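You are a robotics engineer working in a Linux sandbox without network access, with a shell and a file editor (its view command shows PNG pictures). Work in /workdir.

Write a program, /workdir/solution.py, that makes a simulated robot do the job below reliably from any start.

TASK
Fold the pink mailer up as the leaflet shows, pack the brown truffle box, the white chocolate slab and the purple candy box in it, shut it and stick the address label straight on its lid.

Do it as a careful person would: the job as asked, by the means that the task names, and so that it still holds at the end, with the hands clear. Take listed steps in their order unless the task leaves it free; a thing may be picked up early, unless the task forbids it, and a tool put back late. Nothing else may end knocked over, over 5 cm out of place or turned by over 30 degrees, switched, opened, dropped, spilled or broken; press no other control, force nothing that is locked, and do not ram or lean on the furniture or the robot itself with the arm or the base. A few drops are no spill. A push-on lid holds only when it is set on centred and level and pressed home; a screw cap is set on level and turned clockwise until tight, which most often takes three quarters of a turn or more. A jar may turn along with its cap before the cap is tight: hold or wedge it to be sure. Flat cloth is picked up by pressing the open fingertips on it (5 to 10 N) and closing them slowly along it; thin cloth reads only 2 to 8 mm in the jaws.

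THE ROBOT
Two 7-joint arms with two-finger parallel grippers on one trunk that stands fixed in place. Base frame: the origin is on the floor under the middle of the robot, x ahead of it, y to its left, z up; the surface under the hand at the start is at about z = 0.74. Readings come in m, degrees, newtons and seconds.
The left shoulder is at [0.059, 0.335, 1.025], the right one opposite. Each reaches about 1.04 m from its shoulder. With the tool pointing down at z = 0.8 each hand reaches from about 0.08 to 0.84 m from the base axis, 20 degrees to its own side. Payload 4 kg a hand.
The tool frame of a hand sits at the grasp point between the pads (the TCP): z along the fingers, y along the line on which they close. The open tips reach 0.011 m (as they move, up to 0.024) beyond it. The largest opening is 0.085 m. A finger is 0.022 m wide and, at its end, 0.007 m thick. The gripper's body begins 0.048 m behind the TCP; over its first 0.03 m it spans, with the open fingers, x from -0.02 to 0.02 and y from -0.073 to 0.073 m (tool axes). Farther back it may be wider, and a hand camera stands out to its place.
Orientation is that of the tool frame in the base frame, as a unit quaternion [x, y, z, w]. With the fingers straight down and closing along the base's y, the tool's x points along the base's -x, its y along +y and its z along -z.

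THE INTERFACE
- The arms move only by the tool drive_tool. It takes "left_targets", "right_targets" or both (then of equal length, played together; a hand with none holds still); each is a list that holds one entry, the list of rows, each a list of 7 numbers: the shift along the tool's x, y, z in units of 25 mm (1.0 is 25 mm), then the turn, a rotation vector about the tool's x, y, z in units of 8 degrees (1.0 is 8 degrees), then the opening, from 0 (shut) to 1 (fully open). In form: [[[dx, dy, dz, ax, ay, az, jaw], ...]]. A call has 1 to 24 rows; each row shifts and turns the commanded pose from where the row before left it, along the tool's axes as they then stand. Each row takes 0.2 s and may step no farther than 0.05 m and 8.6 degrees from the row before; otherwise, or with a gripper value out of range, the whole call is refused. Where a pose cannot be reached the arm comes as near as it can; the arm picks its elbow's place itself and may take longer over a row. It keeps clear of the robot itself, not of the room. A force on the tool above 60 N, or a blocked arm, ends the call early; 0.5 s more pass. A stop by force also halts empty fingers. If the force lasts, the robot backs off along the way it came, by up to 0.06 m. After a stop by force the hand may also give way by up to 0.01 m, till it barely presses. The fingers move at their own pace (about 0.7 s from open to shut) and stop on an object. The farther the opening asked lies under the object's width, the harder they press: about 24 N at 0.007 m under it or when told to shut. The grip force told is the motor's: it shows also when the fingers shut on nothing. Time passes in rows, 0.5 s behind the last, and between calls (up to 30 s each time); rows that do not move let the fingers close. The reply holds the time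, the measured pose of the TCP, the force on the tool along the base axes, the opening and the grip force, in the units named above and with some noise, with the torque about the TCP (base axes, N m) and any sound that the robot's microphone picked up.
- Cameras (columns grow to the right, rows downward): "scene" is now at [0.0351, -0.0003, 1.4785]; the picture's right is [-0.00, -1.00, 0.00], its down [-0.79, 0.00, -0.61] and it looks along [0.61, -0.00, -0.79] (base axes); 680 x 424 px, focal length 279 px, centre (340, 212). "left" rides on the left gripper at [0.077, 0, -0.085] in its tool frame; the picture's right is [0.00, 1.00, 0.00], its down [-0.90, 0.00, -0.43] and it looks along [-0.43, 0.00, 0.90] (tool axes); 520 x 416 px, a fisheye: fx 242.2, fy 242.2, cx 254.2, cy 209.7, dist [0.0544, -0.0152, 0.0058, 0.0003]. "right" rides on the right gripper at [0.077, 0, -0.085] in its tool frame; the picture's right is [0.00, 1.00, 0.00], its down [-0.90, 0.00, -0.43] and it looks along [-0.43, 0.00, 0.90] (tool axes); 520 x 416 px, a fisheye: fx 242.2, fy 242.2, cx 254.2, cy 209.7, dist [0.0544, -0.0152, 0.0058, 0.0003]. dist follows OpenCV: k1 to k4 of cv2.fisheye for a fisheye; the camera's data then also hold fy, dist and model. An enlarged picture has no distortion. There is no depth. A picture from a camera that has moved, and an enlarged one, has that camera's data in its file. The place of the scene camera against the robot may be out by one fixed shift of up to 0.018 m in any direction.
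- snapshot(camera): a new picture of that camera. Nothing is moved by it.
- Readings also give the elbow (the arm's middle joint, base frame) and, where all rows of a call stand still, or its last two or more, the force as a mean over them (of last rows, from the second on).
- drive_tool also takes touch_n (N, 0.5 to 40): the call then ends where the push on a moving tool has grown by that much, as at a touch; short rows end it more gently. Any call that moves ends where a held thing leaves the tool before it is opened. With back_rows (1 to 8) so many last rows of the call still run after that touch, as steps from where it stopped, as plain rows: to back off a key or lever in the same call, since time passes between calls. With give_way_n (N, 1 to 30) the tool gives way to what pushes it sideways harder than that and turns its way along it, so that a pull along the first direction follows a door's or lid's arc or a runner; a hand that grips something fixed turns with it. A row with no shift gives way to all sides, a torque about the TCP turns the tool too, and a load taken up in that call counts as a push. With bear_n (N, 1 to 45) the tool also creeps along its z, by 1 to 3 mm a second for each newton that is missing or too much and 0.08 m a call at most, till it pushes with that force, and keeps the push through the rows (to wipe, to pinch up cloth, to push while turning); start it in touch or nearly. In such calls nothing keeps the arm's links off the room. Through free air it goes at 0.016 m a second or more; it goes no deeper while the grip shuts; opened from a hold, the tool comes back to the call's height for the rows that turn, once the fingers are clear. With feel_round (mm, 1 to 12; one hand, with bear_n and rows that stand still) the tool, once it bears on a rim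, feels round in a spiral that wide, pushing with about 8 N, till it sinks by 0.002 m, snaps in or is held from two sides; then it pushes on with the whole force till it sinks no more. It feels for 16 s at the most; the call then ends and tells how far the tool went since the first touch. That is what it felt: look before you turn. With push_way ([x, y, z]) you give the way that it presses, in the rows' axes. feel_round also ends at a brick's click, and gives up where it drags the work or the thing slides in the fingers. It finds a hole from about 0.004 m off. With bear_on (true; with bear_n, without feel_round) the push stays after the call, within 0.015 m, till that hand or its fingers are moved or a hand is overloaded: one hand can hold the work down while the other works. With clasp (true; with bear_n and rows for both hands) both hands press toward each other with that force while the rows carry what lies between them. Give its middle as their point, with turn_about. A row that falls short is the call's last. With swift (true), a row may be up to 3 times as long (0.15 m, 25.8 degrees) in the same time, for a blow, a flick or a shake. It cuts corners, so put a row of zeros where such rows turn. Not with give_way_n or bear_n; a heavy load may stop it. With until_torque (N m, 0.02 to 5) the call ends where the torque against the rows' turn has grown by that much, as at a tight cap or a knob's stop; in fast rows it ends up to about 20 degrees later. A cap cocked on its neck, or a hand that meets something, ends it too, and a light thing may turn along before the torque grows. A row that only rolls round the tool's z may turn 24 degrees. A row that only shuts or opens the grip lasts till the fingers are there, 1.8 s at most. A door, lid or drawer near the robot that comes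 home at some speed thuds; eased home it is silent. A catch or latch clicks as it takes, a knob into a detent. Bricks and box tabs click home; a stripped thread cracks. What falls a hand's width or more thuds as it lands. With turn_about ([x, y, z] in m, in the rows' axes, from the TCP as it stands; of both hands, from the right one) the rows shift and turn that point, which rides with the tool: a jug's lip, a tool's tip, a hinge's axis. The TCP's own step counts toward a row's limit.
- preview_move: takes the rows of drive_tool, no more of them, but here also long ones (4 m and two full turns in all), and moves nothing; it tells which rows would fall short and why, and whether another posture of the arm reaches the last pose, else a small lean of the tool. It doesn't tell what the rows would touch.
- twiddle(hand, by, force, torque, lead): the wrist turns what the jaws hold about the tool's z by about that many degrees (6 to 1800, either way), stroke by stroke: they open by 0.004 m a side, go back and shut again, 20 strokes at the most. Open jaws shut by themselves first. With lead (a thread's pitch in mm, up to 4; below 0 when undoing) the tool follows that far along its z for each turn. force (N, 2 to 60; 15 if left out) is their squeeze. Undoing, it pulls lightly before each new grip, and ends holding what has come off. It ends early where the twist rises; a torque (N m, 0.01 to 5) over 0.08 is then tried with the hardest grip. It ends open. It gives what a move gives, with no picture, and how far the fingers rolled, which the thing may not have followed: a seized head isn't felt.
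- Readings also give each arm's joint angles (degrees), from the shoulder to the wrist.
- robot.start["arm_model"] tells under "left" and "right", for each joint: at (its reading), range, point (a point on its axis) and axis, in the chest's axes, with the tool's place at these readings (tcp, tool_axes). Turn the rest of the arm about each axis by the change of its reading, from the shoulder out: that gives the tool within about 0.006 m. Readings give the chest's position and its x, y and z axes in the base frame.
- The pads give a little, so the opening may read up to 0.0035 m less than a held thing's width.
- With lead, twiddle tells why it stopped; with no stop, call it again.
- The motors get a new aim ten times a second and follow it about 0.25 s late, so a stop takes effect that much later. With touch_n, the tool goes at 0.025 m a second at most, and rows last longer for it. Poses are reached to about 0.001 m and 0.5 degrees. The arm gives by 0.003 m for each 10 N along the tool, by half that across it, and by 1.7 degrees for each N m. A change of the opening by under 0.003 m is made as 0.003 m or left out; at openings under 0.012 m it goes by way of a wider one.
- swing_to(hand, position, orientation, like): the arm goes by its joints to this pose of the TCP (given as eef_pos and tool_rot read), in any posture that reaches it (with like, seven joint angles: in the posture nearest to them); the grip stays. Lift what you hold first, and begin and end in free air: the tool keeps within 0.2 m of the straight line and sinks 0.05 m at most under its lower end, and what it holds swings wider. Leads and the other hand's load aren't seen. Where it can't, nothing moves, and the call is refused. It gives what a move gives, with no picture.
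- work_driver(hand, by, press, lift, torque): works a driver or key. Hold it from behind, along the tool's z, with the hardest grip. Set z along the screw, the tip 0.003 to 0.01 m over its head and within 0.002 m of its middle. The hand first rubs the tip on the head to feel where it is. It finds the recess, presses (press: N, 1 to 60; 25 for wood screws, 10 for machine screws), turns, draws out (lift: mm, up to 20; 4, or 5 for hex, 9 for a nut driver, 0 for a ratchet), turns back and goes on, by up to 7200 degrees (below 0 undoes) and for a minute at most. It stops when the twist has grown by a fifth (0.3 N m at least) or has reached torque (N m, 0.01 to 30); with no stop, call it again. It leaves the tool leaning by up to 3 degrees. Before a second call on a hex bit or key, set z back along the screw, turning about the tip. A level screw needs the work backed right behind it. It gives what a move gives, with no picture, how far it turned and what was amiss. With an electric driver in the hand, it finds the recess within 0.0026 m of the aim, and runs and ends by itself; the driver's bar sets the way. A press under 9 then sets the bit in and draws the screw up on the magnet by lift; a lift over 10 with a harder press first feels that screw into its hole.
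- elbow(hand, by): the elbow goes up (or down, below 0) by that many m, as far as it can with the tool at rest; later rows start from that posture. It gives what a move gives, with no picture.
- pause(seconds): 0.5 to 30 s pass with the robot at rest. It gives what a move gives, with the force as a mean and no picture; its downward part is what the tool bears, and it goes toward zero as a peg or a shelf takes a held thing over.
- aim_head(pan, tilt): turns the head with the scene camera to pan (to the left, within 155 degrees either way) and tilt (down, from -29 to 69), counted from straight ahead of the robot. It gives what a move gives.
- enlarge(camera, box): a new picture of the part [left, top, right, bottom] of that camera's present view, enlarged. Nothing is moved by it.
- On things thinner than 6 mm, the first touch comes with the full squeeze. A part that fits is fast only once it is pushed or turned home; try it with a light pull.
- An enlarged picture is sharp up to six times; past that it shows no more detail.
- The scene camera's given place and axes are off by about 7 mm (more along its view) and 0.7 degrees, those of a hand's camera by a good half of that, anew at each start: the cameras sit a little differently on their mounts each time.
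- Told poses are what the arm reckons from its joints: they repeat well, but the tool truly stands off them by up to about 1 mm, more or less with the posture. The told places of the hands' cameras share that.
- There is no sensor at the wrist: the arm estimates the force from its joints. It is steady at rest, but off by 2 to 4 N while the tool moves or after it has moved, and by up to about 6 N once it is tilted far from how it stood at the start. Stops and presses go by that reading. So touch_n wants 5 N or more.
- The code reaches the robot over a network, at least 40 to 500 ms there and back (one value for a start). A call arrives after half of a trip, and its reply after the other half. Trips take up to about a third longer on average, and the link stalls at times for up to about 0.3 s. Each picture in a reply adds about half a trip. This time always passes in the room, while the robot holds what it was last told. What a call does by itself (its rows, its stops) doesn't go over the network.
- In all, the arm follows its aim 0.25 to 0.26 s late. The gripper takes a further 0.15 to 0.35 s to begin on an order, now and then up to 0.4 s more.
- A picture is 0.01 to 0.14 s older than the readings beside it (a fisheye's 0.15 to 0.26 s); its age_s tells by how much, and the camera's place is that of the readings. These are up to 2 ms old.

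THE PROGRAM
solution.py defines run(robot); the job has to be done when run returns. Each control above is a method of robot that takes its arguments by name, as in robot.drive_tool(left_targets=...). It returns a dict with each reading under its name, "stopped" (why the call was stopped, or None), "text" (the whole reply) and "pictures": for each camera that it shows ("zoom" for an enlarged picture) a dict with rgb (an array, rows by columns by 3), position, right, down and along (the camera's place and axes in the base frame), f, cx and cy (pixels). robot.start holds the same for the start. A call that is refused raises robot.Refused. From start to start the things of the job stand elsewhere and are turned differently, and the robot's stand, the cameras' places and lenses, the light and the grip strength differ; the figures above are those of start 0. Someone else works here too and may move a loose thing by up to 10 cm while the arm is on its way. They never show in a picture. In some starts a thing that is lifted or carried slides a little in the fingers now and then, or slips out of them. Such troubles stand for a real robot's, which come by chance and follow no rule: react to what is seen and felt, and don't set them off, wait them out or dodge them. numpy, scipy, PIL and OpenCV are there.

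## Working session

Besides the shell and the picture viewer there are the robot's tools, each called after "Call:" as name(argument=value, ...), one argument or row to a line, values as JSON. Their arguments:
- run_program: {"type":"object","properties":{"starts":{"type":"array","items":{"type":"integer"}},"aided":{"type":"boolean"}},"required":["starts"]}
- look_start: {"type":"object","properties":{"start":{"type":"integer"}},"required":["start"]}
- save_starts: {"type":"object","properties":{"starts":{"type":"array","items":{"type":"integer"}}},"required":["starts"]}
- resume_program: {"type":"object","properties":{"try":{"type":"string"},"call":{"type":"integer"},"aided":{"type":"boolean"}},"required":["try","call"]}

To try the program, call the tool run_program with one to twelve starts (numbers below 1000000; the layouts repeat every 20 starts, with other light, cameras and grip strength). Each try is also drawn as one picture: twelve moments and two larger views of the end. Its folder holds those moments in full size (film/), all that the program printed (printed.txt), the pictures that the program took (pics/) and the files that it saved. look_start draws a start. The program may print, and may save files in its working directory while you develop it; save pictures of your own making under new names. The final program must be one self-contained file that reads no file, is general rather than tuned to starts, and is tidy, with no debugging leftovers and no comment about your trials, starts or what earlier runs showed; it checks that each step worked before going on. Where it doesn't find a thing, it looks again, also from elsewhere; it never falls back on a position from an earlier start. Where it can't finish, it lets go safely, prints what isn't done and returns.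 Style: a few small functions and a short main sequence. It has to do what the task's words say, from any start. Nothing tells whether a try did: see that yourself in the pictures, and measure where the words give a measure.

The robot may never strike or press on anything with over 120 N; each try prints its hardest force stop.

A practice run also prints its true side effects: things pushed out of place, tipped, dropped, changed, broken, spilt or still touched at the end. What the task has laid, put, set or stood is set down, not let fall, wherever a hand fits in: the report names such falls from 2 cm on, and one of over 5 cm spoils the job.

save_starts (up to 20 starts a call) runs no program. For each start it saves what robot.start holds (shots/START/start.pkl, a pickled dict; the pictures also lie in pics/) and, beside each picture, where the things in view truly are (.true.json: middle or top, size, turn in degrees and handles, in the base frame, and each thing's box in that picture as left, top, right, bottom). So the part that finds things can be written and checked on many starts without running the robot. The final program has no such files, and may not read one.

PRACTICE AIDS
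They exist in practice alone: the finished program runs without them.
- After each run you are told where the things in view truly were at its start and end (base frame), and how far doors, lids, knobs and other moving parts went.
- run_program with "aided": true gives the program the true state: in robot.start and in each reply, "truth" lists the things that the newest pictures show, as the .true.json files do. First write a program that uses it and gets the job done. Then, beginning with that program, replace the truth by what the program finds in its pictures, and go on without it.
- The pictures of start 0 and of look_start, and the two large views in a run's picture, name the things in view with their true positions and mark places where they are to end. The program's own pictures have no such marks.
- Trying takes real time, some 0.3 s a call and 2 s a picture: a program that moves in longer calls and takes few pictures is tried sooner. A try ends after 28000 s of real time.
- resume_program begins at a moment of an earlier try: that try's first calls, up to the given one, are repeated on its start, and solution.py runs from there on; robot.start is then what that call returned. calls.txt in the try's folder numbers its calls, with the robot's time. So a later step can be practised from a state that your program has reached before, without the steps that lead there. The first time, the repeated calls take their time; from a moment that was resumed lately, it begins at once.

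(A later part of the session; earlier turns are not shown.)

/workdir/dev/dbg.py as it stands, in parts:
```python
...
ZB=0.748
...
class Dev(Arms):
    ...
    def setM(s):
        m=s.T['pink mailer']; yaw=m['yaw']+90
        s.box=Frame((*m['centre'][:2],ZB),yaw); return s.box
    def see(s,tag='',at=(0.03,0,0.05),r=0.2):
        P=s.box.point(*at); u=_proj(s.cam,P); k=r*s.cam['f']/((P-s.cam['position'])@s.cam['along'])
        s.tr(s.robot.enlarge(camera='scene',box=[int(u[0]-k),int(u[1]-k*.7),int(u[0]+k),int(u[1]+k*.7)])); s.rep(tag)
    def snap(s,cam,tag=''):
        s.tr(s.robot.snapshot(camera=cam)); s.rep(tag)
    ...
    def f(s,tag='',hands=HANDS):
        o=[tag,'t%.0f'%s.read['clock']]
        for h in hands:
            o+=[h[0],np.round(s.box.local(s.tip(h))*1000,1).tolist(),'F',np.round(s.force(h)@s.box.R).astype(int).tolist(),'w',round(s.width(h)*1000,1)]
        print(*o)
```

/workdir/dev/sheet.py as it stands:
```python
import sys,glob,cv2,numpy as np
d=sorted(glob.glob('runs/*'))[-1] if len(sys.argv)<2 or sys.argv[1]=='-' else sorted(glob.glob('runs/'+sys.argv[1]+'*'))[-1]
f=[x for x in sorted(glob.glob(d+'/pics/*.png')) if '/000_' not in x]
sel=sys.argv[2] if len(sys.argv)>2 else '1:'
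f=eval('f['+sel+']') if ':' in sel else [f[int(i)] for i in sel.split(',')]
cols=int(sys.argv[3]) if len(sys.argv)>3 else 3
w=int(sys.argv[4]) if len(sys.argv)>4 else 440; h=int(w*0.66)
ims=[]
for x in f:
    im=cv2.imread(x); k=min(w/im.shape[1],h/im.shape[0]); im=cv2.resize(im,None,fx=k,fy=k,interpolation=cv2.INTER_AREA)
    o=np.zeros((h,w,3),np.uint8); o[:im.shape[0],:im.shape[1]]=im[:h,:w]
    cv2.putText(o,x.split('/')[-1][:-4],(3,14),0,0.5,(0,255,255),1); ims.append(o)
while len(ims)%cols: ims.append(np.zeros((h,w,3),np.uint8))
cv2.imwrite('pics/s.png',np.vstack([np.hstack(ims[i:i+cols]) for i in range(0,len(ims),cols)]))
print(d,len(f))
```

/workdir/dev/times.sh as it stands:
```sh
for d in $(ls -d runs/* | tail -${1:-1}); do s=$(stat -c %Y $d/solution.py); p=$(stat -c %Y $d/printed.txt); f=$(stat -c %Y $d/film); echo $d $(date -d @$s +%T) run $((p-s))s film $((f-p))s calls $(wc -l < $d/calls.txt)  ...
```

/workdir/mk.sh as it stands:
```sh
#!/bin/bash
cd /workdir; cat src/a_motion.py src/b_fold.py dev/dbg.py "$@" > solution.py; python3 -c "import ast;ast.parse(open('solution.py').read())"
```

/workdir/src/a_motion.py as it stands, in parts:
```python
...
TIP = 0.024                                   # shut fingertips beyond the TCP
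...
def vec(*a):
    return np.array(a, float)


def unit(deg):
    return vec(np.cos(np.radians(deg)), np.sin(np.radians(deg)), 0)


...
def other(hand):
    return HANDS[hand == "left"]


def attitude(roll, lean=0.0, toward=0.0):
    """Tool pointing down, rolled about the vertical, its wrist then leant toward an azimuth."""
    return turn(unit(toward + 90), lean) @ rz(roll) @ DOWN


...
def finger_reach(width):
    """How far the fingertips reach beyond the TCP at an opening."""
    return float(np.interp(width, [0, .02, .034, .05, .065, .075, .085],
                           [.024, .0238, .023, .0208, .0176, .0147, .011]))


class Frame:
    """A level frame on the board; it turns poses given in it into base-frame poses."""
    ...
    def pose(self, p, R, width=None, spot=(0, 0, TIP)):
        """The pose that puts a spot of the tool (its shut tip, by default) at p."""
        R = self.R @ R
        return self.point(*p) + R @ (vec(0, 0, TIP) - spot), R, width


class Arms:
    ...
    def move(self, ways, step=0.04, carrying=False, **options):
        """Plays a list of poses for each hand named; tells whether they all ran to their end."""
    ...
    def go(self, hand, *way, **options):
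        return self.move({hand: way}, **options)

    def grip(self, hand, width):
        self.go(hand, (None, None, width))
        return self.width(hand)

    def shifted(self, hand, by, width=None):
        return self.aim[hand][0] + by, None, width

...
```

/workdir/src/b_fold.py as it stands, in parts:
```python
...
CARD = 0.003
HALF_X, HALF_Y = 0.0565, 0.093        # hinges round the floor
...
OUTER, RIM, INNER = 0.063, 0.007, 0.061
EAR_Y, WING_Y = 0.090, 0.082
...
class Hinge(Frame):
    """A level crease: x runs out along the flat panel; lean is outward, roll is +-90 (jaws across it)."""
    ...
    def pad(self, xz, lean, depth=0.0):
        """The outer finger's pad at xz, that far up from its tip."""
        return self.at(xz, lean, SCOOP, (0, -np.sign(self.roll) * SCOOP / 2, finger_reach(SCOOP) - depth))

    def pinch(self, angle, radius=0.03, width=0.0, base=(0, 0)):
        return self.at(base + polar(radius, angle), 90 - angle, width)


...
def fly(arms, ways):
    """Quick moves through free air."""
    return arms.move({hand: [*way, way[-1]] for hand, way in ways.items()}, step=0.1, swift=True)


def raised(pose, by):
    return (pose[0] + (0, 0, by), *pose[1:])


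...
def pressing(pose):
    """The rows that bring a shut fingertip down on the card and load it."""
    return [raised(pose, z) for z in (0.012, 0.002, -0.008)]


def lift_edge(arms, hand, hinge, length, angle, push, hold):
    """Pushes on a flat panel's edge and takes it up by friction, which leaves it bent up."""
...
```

Call:
resume_program(
  try="025_start9",
  call=8,
  aided=true,
)

```text
start 9: the program ran to its end; ended at 119 s after 58 calls; force stops 0; side effects: none; picture: runs/026_start9/film.png
truly, at the start (base frame, m): pink mailer middle [0.549, -0.051, 0.749], turned 0.0 degrees; brown truffle box middle [0.639, 0.343, 0.757], turned 98.0 degrees; pink mailer inside top [0.549, -0.047, 0.751], turned 0.0 degrees; white chocolate slab middle [0.476, 0.308, 0.756], turned -105.0 degrees; purple candy box middle [0.374, 0.26, 0.757], turned 17.0 degrees; address label middle [0.513, -0.34, 0.824], turned -90.0 degrees; pink mailer front wall middle [0.55, -0.139, 0.749], turned to 0.0 degrees (shut 90.0, open 0.0); pink mailer left front ear middle [0.435, -0.138, 0.749], turned to -0.0 degrees (shut 90.0, open 0.0); parcel board middle [0.56, -0.02, 0.744], turned -90.0 degrees; pink mailer left outer wall middle [0.424, -0.052, 0.749], turned to -0.0 degrees (shut 90.0, open 0.0); pink mailer right front ear middle [0.665, -0.137, 0.749], turned to -0.0 degrees (shut 90.0, open 0.0); pink mailer left wall top middle [0.389, -0.052, 0.749], turned to -0.0 degrees (shut 90.0, open 0.0); pink mailer right outer wall middle [0.674, -0.05, 0.749], turned to 0.0 degrees (shut 90.0, open 0.0); pink mailer back wall middle [0.548, 0.037, 0.749], turned to -0.0 degrees (shut 90.0, open 0.0); label feeder middle [0.571, -0.34,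 0.785], turned -90.0 degrees; pink mailer left back ear middle [0.433, 0.035, 0.749], turned to 0.0 degrees (shut 90.0, open 0.0)
truly, at the end (base frame, m): pink mailer middle [0.556, -0.052, 0.749], turned 0.0 degrees; brown truffle box middle [0.639, 0.343, 0.757], turned 98.0 degrees; pink mailer inside top [0.556, -0.048, 0.751], turned 0.0 degrees; white chocolate slab middle [0.476, 0.308, 0.756], turned -105.0 degrees; purple candy box middle [0.374, 0.26, 0.757], turned 17.0 degrees; address label middle [0.513, -0.34, 0.824], turned -90.0 degrees; pink mailer front wall middle [0.556, -0.113, 0.78], turned to 81.6 degrees (shut 90.0, open 0.0); pink mailer right front ear middle [0.671, -0.114, 0.779], turned to -1.1 degrees (shut 90.0, open 0.0); parcel board middle [0.56, -0.02, 0.744], turned -90.0 degrees; pink mailer right outer wall middle [0.681, -0.052, 0.75], turned to 0.4 degrees (shut 90.0, open 0.0); pink mailer left front ear middle [0.441, -0.113, 0.779], turned to -1.1 degrees (shut 90.0, open 0.0); pink mailer back wall middle [0.556, 0.036, 0.749], turned to -0.0 degrees (shut 90.0, open 0.0); pink mailer right wall top middle [0.716, -0.053, 0.75], turned to 0.0 degrees (shut 90.0, open 0.0); pink mailer left outer wall middle [0.431, -0.051, 0.75], turned to 0.0 degrees (shut 90.0, open 0.0); pink mailer right back ear middle [0.671, 0.034, 0.75], turned to 0.5 degrees (shut 90.0, open 0.0); pink mailer right inner wall middle [0.75, -0.053, 0.75], turned to -0.0 degrees (shut 90.0, open 0.0)
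truly, parts that move: pink mailer front wall turns from 90 (shut) to 0 (open) degrees: 0 at the start, 0 to 139.9 on the way, 81.6 at the end; pink mailer left front ear turns from 90 (shut) to 0 (open) degrees: -0 at the start, -7.1 to -0 on the way, -1.1 at the end; pink mailer left outer wall turns from 90 (shut) to 0 (open) degrees: -0 at the start, -0 to -0 on the way, 0 at the end; pink mailer right front ear turns from 90 (shut) to 0 (open) degrees: -0 at the start, -7.1 to -0 on the way, -1.1 at the end; pink mailer left wall top turns from 90 (shut) to 0 (open) degrees: -0 at the start, -0 to -0 on the way, -0 at the end; pink mailer right outer wall turns from 90 (shut) to 0 (open) degrees: 0 at the start, 0 to 0.5 on the way, 0.4 at the end; pink mailer back wall turns from 90 (shut) to 0 (open) degrees: -0 at the start, -0 to 0.3 on the way, -0 at the end; pink mailer left back ear turns from 90 (shut) to 0 (open) degrees: 0 at the start, 0 to 0 on the way, 0 at the end
 SEE  [0.549, -0.051, 0.749] 0.0 0 BW=-0 FW=90 LFE=0 LOW=0 RBE=0 RFE=0 RIW=-0 ROW=0 RWT=-0
110 0 span 2.4 55.9
110 2 span 5.0 61.7
110 5 span 8.1 64.3
110 10 span 13.1 64.7
125 0 span 3.2 67.7
125 3 span 6.8 72.4
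140 0 span 4.1 76.0
140 3 span 7.8 81.6
 SEE  [0.556, -0.052, 0.749] 0.0 0 BW=-0 FW=82 LFE=-1 LOW=0 RBE=0 RFE=-1 RIW=-0 ROW=0 RWT=0
```

```bash
cd /workdir; bash dev/times.sh 2
```

```text
runs/025_start9 02:38:01 run 234s film 26s calls 32 pics 12 sim 32 70.3 s enlarge
runs/026_start9 02:43:59 run 469s film 17s calls 66 pics 11 sim 66 118.8 s snapshot
```

```bash
cd /workdir
cat > dev/e_sides.py <<'EOF'
def carry(a,B,path):
    Wk='right'; Y=-0.03
    G=Hinge(B,-HALF_X,Y,180,-90)
    fly(a,{Wk:[G.pinch(90,0.2,0.05),G.pinch(90,0.09,0.05)]})
    a.go(Wk,G.pinch(90,0.03,0.05)); a.grip(Wk,0); a.f('pinch',[Wk])
    a.go(Wk,*[Hinge(Frame((x,y,ZB),yaw),-HALF_X,Y,180,-90).pinch(90) for x,y,yaw in path],step=0.03); a.grip(Wk,0.05)
    fly(a,{Wk:[a.shifted(Wk,vec(0,0,0.15))]}); a.snap('right','carried')
def ear_way(B,side,end,wall,peak):
    # side +1 left; end +1 back
    out=vec(0,side,0); up=vec(end*np.cos(np.radians(wall)),0,np.sin(np.radians(wall))); inward=vec(-end*up[2],0,end*up[0])
    base=vec(end*HALF_X,side*EAR_Y,CARD/2)+0.022*up
    def at(e,gap=0.0):
        c,s=unit(e)[:2]
        p=base+0.036*(c*out+s*inward)+(0.0015+0.011*abs(c)+0.0065*abs(s)+gap)*(s*out-c*inward)
        return B.pose(p,attitude(0,np.interp(e,[20,100],[42,22]) if end>0 else 20,90*side),0,(0,0,TIP-0.004))
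    return at
def ears(a,B,side,walls,peak=150):
    Wk='left' if side>0 else 'right'; H=other(Wk)
    hold=B.pose((-0.008,-0.04*side,0),attitude(0,28,-90*side),0)
    E={e:ear_way(B,side,e,w,peak) for e,w in zip((-1,1),walls)}
    s=E[-1](0,0.015)
    fly(a,{H:[raised(hold,0.2),raised(hold,0.05)],Wk:[raised(s,0.2),raised(s,0.06)]})
    a.move({H:pressing(hold),Wk:[s]})
    for end in (-1,1):
        at=E[end]
        a.go(Wk,*[at(e) for e in np.linspace(0,peak,9)],*[at(peak)]*12); a.f('ear',[Wk]); a.snap(Wk,'peak')
        a.go(Wk,*[at(e) for e in (120,90,60)],B.pose((0,0.17*side,0.04),attitude(0,35,90*side),0))
        if end<0: a.go(Wk,B.pose((0.09,0.17*side,0.04),attitude(0,42,90*side),0),E[1](0,0.015))
    a.snap(Wk,'ears')
def side_wall(a,B,side):
    Wk='left' if side>0 else 'right'
    X=-0.004
    G=Hinge(B,X,side*(HALF_Y+OUTER+RIM),90*side,-90*side); K=Hinge(B,X,side*HALF_Y,90*side,-90*side)
    s=G.pad((INNER+0.007,0),8)
    a.go(Wk,raised(s,0.06),raised(s,0.02),step=0.045)
    print('lifted',lift_edge(a,Wk,G,INNER,50,0.009,None)); a.f('lift',[Wk])
    a.go(Wk,G.pad((0.05,0.04),16),G.pad((0.07,0.028),28),K.at((0.15,0.03),40,0),K.at((0.145,0.02),46,0),K.at((0.14,0.008),46,0),K.at((0.14,0.008),46,0)); a.snap(Wk,'lip')
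    a.go(Wk,*[K.at((x,z),l,0) for x,z,l in ((0.122,0.009,46),(0.112,0.025,50),(0.09,0.042,50),(0.05,0.047,42),(0.02,0.047,30),(0.003,0.047,22))],step=0.015); a.f('outer',[Wk]); a.snap(Wk,'outer')
    a.go(Wk,*[K.at((x,z),l,0) for x,z,l in ((0.006,0.085,20),(-0.005,0.095,15),(-0.025,0.092,10),(-0.04,0.075,5),(-0.044,0.062,0))],step=0.012); a.f('over',[Wk]); a.see('over',at=(0,0.06*side,0.04),r=0.13)
    def astride(w,z): return K.at((0.0035-w/2,z),0,w,(0,0,finger_reach(w)))
    def inner(w,x,z): return K.at((x+w/2,z),0,w,(0,0,finger_reach(w)))
    a.go(Wk,*[inner(w,-0.042,0.066) for w in (0.015,0.03,0.048,0.048,0.048)]); a.snap(Wk,'open')
    a.go(Wk,*[astride(w,z) for w,z in ((0.046,0.055),(0.045,0.045),(0.043,0.035),(0.037,0.028),(0.03,0.023),(0.022,0.02))]); a.f('down',[Wk]); a.snap(Wk,'down')
    a.go(Wk,*[K.at((-0.0035,0.02),0,w) for w in (0.014,0.006,0,0,0)]); a.f('squeeze',[Wk]); a.snap(Wk,'squeezed')
    a.grip(Wk,0.03); a.go(Wk,K.at((-0.0035,0.14),0,0.03)); a.snap(Wk,'done'); a.see('done',r=0.15)
def run(robot):
    a=Dev(robot); B=a.box
    carry(a,B,[(0.49,-0.02,60),(0.43,-0.03,25),(0.42,-0.06,0)]); B=a.setM()
    ears(a,B,1,(72,68)); B=a.setM()
    side_wall(a,B,1)
EOF
./mk.sh dev/e_sides.py
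```

```text
(no output)
```

Call:
resume_program(
  try="025_start9",
  call=32,
  aided=true,
)

```text
start 9: the program ran to its end; ended at 135 s after 39 calls; force stops 0; side effects: gift mailer is still touched; picture: runs/027_start9/film.png
truly, at the start (base frame, m): pink mailer middle [0.549, -0.051, 0.749], turned 0.0 degrees; brown truffle box middle [0.639, 0.343, 0.757], turned 98.0 degrees; pink mailer inside top [0.549, -0.047, 0.751], turned 0.0 degrees; white chocolate slab middle [0.476, 0.308, 0.756], turned -105.0 degrees; purple candy box middle [0.374, 0.26, 0.757], turned 17.0 degrees; address label middle [0.513, -0.34, 0.824], turned -90.0 degrees; pink mailer front wall middle [0.55, -0.139, 0.749], turned to 0.0 degrees (shut 90.0, open 0.0); pink mailer left front ear middle [0.435, -0.138, 0.749], turned to -0.0 degrees (shut 90.0, open 0.0); parcel board middle [0.56, -0.02, 0.744], turned -90.0 degrees; pink mailer left outer wall middle [0.424, -0.052, 0.749], turned to -0.0 degrees (shut 90.0, open 0.0); pink mailer right front ear middle [0.665, -0.137, 0.749], turned to -0.0 degrees (shut 90.0, open 0.0); pink mailer left wall top middle [0.389, -0.052, 0.749], turned to -0.0 degrees (shut 90.0, open 0.0); pink mailer right outer wall middle [0.674, -0.05, 0.749], turned to 0.0 degrees (shut 90.0, open 0.0); pink mailer back wall middle [0.548, 0.037, 0.749], turned to -0.0 degrees (shut 90.0, open 0.0); label feeder middle [0.571, -0.34, 0.785], turned -90.0 degrees; pink mailer left back ear middle [0.433, 0.035, 0.749], turned to 0.0 degrees (shut 90.0, open 0.0)
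truly, at the end (base frame, m): pink mailer middle [0.424, -0.056, 0.749], turned -85.0 degrees; brown truffle box middle [0.639, 0.343, 0.757], turned 98.0 degrees; pink mailer inside top [0.428, -0.056, 0.751], turned -85.0 degrees; white chocolate slab middle [0.476, 0.308, 0.756], turned -105.0 degrees; purple candy box middle [0.374, 0.26, 0.757], turned 17.0 degrees; address label middle [0.514, -0.34, 0.823], turned -90.0 degrees; pink mailer front wall middle [0.358, -0.062, 0.779], turned to 72.1 degrees (shut 90.0, open 0.0); pink mailer right outer wall middle [0.434, -0.181, 0.75], turned to 0.1 degrees (shut 90.0, open 0.0); pink mailer right front ear middle [0.368, -0.176, 0.778], turned to -1.0 degrees (shut 90.0, open 0.0); pink mailer back wall middle [0.496, -0.05, 0.777], turned to 60.0 degrees (shut 90.0, open 0.0); pink mailer right back ear middle [0.505, -0.165, 0.775], turned to -0.8 degrees (shut 90.0, open 0.0); pink mailer right wall top middle [0.437, -0.216, 0.75], turned to 0.0 degrees (shut 90.0, open 0.0); pink mailer left front ear middle [0.374, 0.034, 0.786], turned to 80.7 degrees (shut 90.0, open 0.0); pink mailer left lid wing middle [0.531, 0.058, 0.852], turned to 0.1 degrees (shut 90.0, open 0.0); pink mailer left back ear middle [0.466, 0.042, 0.788], turned to 79.9 degrees (shut 90.0, open 0.0); pink mailer right inner wall middle [0.44, -0.25, 0.75], turned to -0.0 degrees (shut 90.0, open 0.0)
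truly, parts that move: pink mailer front wall turns from 90 (shut) to 0 (open) degrees: 0 at the start, 0 to 140.5 on the way, 72.1 at the end; pink mailer left front ear turns from 90 (shut) to 0 (open) degrees: -0 at the start, -5.4 to 146 on the way, 80.7 at the end; pink mailer left outer wall turns from 90 (shut) to 0 (open) degrees: -0 at the start, -0.1 to 2.2 on the way, 0.6 at the end; pink mailer right front ear turns from 90 (shut) to 0 (open) degrees: -0 at the start, -5.4 to -0 on the way, -1 at the end; pink mailer left wall top turns from 90 (shut) to 0 (open) degrees: -0 at the start, -0 to 10.2 on the way, 0.2 at the end; pink mailer right outer wall turns from 90 (shut) to 0 (open) degrees: 0 at the start, 0 to 0.1 on the way, 0.1 at the end; pink mailer back wall turns from 90 (shut) to 0 (open) degrees: -0 at the start, -0 to 138.7 on the way, 60 at the end; pink mailer left back ear turns from 90 (shut) to 0 (open) degrees: 0 at the start, -4.4 to 143.4 on the way, 79.9 at the end
pinch t80 r [-57.9, -29.7, 30.5] F [1, 0, -1] w 2.9
NOTE right hand out of reach, approached as far as the arm can: row 13 (row 13: joint 1, 7 at its end (1 is at the shoulder); short by 0.006 m and 5.0 degrees) [[175.0, -50.0, 118.0, 117.0, 58.0, 52.0, -176.0]]
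 SEE carried [0.424, -0.056, 0.749] -85.0 0 BW=59 FW=72 LFE=-1 LLW=0 L=-0 RBE=-1 RFE=-1 RLW=0 ROW=0 TF=8
ear t98 l [-34.3, 65.4, 28.9] F [2, -2, -1] w 0.0
 SEE peak [0.424, -0.056, 0.749] -85.0 0 BW=59 FW=67 LBE=-1 LFE=146 LOW=0 LWT=1 RBE=-1 RFE=-1 ROW=0 RWT=0
ear t108 l [36.5, 65.5, 29.7] F [2, -1, -1] w 0.0
 SEE peak [0.424, -0.056, 0.749] -85.0 0 BW=61 FW=66 LBE=143 LFE=81 LLW=0 LOW=0 LWT=1 RBE=-1 RFE=-1 ROW=0
 SEE ears [0.424, -0.056, 0.749] -85.0 0 BW=60 FW=66 LBE=80 LFE=81 LIW=0 LOW=0 LWT=1 RBE=-1 RFE=-1 ROW=0
lifted True
lift t116 l [-4.3, 178.1, 44.5] F [0, 10, 6] w 51.2
 SEE lip [0.424, -0.056, 0.749] -85.0 0 BW=60 FW=66 LIW=15 LOW=-0 LWT=0 RBE=-1 RFE=-1 RIW=-0 ROW=0 RWT=0
outer t122 l [-3.8, 96.1, 49.5] F [1, -2, -1] w 0.0
 SEE outer [0.424, -0.056, 0.749] -85.0 0 BW=60 FW=66 LBE=80 LFE=81 LIW=62 LOW=1 LWT=0 RBE=-1 RFE=-1 ROW=0
over t125 l [-3.5, 50.0, 63.4] F [0, 1, -1] w 0.0
 SEE over [0.424, -0.056, 0.749] -85.0 0 BW=60 FW=66 LBE=80 LFE=81 LOW=1 L=-0 RBE=-1 RFE=-1 ROW=0 RWT=0
 SEE open [0.424, -0.056, 0.749] -85.0 0 BW=60 FW=66 LBE=80 LFE=81 LIW=62 LOW=1 RBE=-1 RFE=-1 ROW=0 RWT=0
down t129 l [3.5, 86.8, 24.8] F [10, 2, 4] w 22.7
 SEE down [0.424, -0.056, 0.749] -85.0 0 BW=60 FW=82 LBE=80 LFE=77 LIW=62 LOW=1 LWT=0 RBE=-1 RFE=-1 ROW=0
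squeeze t131 l [3.8, 89.7, 25.4] F [11, 0, 4] w 0.0
 SEE squeezed [0.424, -0.056, 0.749] -85.0 0 BW=60 FW=81 LBE=80 LFE=88 LIW=62 LOW=1 LWT=0 RBE=-1 RFE=-1 ROW=0
 SEE done [0.424, -0.056, 0.749] -85.0 0 BW=60 FW=72 LBE=80 LFE=81 LLW=0 RBE=-1 RFE=-1 RIW=-0 ROW=0 RWT=0
 SEE done [0.424, -0.056, 0.749] -85.0 0 BW=60 FW=72 LBE=80 LFE=81 LLW=0 RBE=-1 RFE=-1 RIW=-0 ROW=0 RWT=0
```

```bash
cd /workdir; bash dev/times.sh 1; python3 dev/sheet.py - 1: 4 330
```

```text
runs/027_start9 02:54:19 run 436s film 47s calls 71 pics 14 sim 71 134.8 s enlarge
runs/027_start9 13
```

View /workdir/pics/s.png

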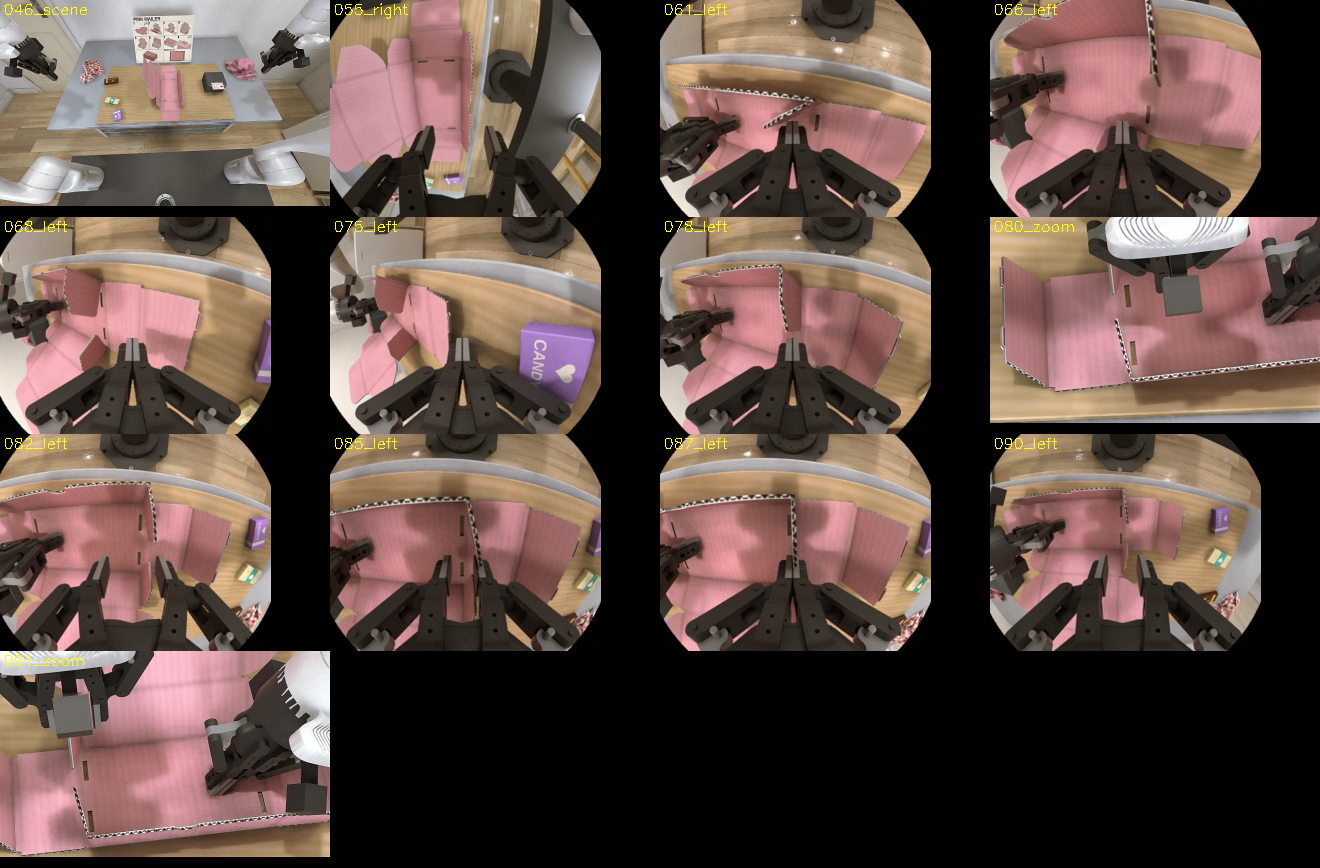

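```bash
cd /workdir; sed -n 33,71p runs/027_start9/calls.txt | tr '\n' ';'
```

```text
33 71.5 s pause;34 71.6 s snapshot;35 77.0 s drive_tool;36 78.0 s drive_tool;37 79.6 s drive_tool;38 82.9 s drive_tool;39 84.3 s drive_tool;40 85.5 s drive_tool;41 85.6 s snapshot;42 92.2 s drive_tool;43 93.5 s drive_tool;44 98.3 s drive_tool;45 98.4 s snapshot;46 100.9 s drive_tool;47 103.3 s drive_tool;48 108.1 s drive_tool;49 108.2 s snapshot;50 110.0 s drive_tool;51 110.1 s snapshot;52 111.9 s drive_tool;53 113.1 s drive_tool;54 114.3 s drive_tool;55 116.3 s drive_tool;56 118.8 s drive_tool;57 118.8 s snapshot;58 122.1 s drive_tool;59 122.2 s snapshot;60 125.3 s drive_tool;61 125.4 s enlarge;62 127.1 s drive_tool;63 127.2 s snapshot;64 129.2 s drive_tool;65 129.3 s snapshot;66 131.3 s drive_tool;67 131.4 s snapshot;68 133.3 s drive_tool;69 134.5 s drive_tool;70 134.6 s snapshot;71 134.8 s enlarge;
```

```bash
cd /workdir; ls; cat mk.sh
```

```text
dev
mk.sh
pics
runs
shots
solution.py
src
start0
#!/bin/bash
cd /workdir; cat src/a_motion.py src/b_fold.py dev/dbg.py "$@" > solution.py; python3 -c "import ast;ast.parse(open('solution.py').read())"
```

```bash
cd /workdir; cat src/a_motion.py; cat src/b_fold.py
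```

```text
import re

import cv2
import numpy as np
from scipy.spatial.transform import Rotation

HANDS = ("left", "right")
DOWN = np.diag([-1.0, 1.0, -1.0])
TIP = 0.024                                   # shut fingertips beyond the TCP
OPEN = 0.085
LOWEST_ROLL = {"left": -40.0, "right": -320.0}  # each wrist rolls through one turn from here


class Failed(Exception):
    """A step did not work and cannot be mended."""


def vec(*a):
    return np.array(a, float)


def unit(deg):
    return vec(np.cos(np.radians(deg)), np.sin(np.radians(deg)), 0)


def turn(axis, deg):
    return Rotation.from_rotvec(np.radians(deg) * np.asarray(axis, float)).as_matrix()


def rz(deg):
    return turn((0, 0, 1), deg)


def wrap(deg, period=360):
    return (deg + period / 2) % period - period / 2


def other(hand):
    return HANDS[hand == "left"]


def attitude(roll, lean=0.0, toward=0.0):
    """Tool pointing down, rolled about the vertical, its wrist then leant toward an azimuth."""
    return turn(unit(toward + 90), lean) @ rz(roll) @ DOWN


def split_attitude(hand, R):
    """The lean (rotation vector) and the roll of an attitude, in degrees."""
    axis = np.cross((0, 0, 1), -R[:, 2])
    lean = axis / (np.linalg.norm(axis) + 1e-12) * np.degrees(np.arccos(np.clip(-R[2, 2], -1, 1)))
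    flat = turn(lean, -1) @ R @ DOWN
    low = LOWEST_ROLL[hand]
    return lean, (np.degrees(np.arctan2(flat[1, 0], flat[0, 0])) - low) % 360 + low


def finger_reach(width):
    """How far the fingertips reach beyond the TCP at an opening."""
    return float(np.interp(width, [0, .02, .034, .05, .065, .075, .085],
                           [.024, .0238, .023, .0208, .0176, .0147, .011]))


class Frame:
    """A level frame on the board; it turns poses given in it into base-frame poses."""

    def __init__(self, origin, yaw):
        self.origin, self.yaw, self.R = np.array(origin, float), yaw, rz(yaw)

    def point(self, *p):
        return self.origin + self.R @ vec(*p)

    def local(self, p):
        return (np.asarray(p) - self.origin) @ self.R

    def pose(self, p, R, width=None, spot=(0, 0, TIP)):
        """The pose that puts a spot of the tool (its shut tip, by default) at p."""
        R = self.R @ R
        return self.point(*p) + R @ (vec(0, 0, TIP) - spot), R, width


class Arms:
    """Moves the hands through poses (tip point, attitude, opening) and keeps the readings."""

    def __init__(self, robot):
        self.robot, self.read, self.aim = robot, {}, {}
        self.note(robot.pause(seconds=0.5))
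        for hand in HANDS:
            self.aim[hand] = (self.tip(hand), self.rot(hand), min(OPEN, self.width(hand)))

    def note(self, reply):
        self.read.update(reply)
        return reply

    def rot(self, hand):
        return Rotation.from_quat(self.read[hand + "_tool_rot"]).as_matrix()

    def tip(self, hand):
        return self.read[hand + "_eef_pos"] + TIP * self.rot(hand)[:, 2]

    def width(self, hand):
        return self.read[hand + "_gripper_width"]

    def force(self, hand):
        return vec(*self.read[hand + "_contact_force"])

    def steps(self, hand, way, step, swing):
        out, (p, R, width) = [], self.aim[hand]
        for goal in way:
            p1, R1, width = (new if new is not None else old for new, old in zip(goal, (p, R, width)))
            (lean, roll), (lean1, roll1) = split_attitude(hand, R), split_attitude(hand, R1)
            angle = np.hypot(np.linalg.norm(lean1 - lean), roll1 - roll)
            n = int(np.ceil(max(np.linalg.norm(p1 - p) / step, angle / swing, 1) - 1e-6))
            for t in np.arange(1, n + 1) / n:
                out.append((p + t * (p1 - p),
                            turn(lean + t * (lean1 - lean), 1) @ rz(roll + t * (roll1 - roll)) @ DOWN, width))
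            p, R = p1, R1
        return out

    def rows(self, hand, steps):
        out = []
        for p1, R1, width in steps:
            p, R, _ = self.aim[hand]
            shift = R.T @ (p1 - TIP * R1[:, 2] - p + TIP * R[:, 2]) / 0.025
            spin = Rotation.from_matrix(R.T @ R1).as_rotvec(degrees=True) / 8
            out.append([float(x) for x in (*shift, *spin, width / OPEN)])
            self.aim[hand] = (p1, R1, width)
        return out

    def move(self, ways, step=0.04, carrying=False, **options):
        """Plays a list of poses for each hand named; tells whether they all ran to their end."""
        swing = 20 if options.get("swift") else 7.5
        plans = {hand: self.steps(hand, way, step, swing) for hand, way in ways.items()}
        count = max(map(len, plans.values()))
        plans = {hand: plan + plan[-1:] * (count - len(plan)) for hand, plan in plans.items()}
        for first in range(0, count, 24):
            targets = {hand + "_targets": [self.rows(hand, plan[first:first + 24])] for hand, plan in plans.items()}
            reply = self.note(self.robot.drive_tool(**targets, **options))
            halted = [h for h in HANDS if reply["stopped"] or h + " hand out of reach" in reply["text"]]
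            for hand in halted:
                self.aim[hand] = (self.tip(hand), self.rot(hand), self.aim[hand][2])
            if "left the tool" in (reply["stopped"] or "") and not carrying:
                row = first + int(re.search(r"row (\d+)", reply["stopped"]).group(1)) - 1
                return self.move({hand: plan[row:] for hand, plan in plans.items()}, step, **options)
            if halted:
                return False
        return True

    def go(self, hand, *way, **options):
        return self.move({hand: way}, **options)

    def grip(self, hand, width):
        self.go(hand, (None, None, width))
        return self.width(hand)

    def shifted(self, hand, by, width=None):
        return self.aim[hand][0] + by, None, width

    def backed(self, hand, by, width=None):
        """The present pose, drawn back along the fingers."""
        return self.shifted(hand, -by * self.aim[hand][1][:, 2], width)


# The mailer's frame: origin under the middle of its floor, x toward the lid, y to the left.
CARD = 0.003
HALF_X, HALF_Y = 0.0565, 0.093        # hinges round the floor
WALL, BACK, LID, FLAP = 0.0625, 0.0635, 0.109, 0.056
OUTER, RIM, INNER = 0.063, 0.007, 0.061
EAR_Y, WING_Y = 0.090, 0.082
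SCOOP = 0.05                          # opening while one finger works on an edge


class Hinge(Frame):
    """A level crease: x runs out along the flat panel; lean is outward, roll is +-90 (jaws across it)."""

    def __init__(self, box, x, y, outward, roll):
        super().__init__(box.point(x, y, CARD / 2), box.yaw + outward)
        self.roll = roll

    def at(self, xz, lean, width, spot=(0, 0, TIP)):
        return self.pose((xz[0], 0, xz[1]), attitude(self.roll, lean), width, spot)

    def pad(self, xz, lean, depth=0.0):
        """The outer finger's pad at xz, that far up from its tip."""
        return self.at(xz, lean, SCOOP, (0, -np.sign(self.roll) * SCOOP / 2, finger_reach(SCOOP) - depth))

    def pinch(self, angle, radius=0.03, width=0.0, base=(0, 0)):
        return self.at(base + polar(radius, angle), 90 - angle, width)


def polar(radius, deg):
    return radius * unit(deg)[:2]


def fly(arms, ways):
    """Quick moves through free air."""
    return arms.move({hand: [*way, way[-1]] for hand, way in ways.items()}, step=0.1, swift=True)


def raised(pose, by):
    return (pose[0] + (0, 0, by), *pose[1:])


def parked(hand):
    return vec(0.40, 0.42 if hand == "left" else -0.42, 1.05), attitude(0), None


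def pressing(pose):
    """The rows that bring a shut fingertip down on the card and load it."""
    return [raised(pose, z) for z in (0.012, 0.002, -0.008)]


def lift_edge(arms, hand, hinge, length, angle, push, hold):
    """Pushes on a flat panel's edge and takes it up by friction, which leaves it bent up."""
    floor = -CARD / 2 - 0.001
    start = hinge.pad((length + 0.007, floor), 8)
    arms.move({hand: [raised(start, z) for z in (0.009, 0.003, 0)], **({other(hand): pressing(hold)} if hold else {})})
    reach = length - push
    arms.go(hand, hinge.pad((reach, floor), 8), step=0.006)
    arc = [t for t in (5, 10, 16, 23, 31, 40) if t < angle - 4] + [angle]
    arms.go(hand, *[hinge.pad(polar(reach, t) * (1, 1.05) - (0, CARD / 2), 8) for t in arc])
    return arms.force(hand) @ hinge.R @ (1, 0, 0.5) > 5
```

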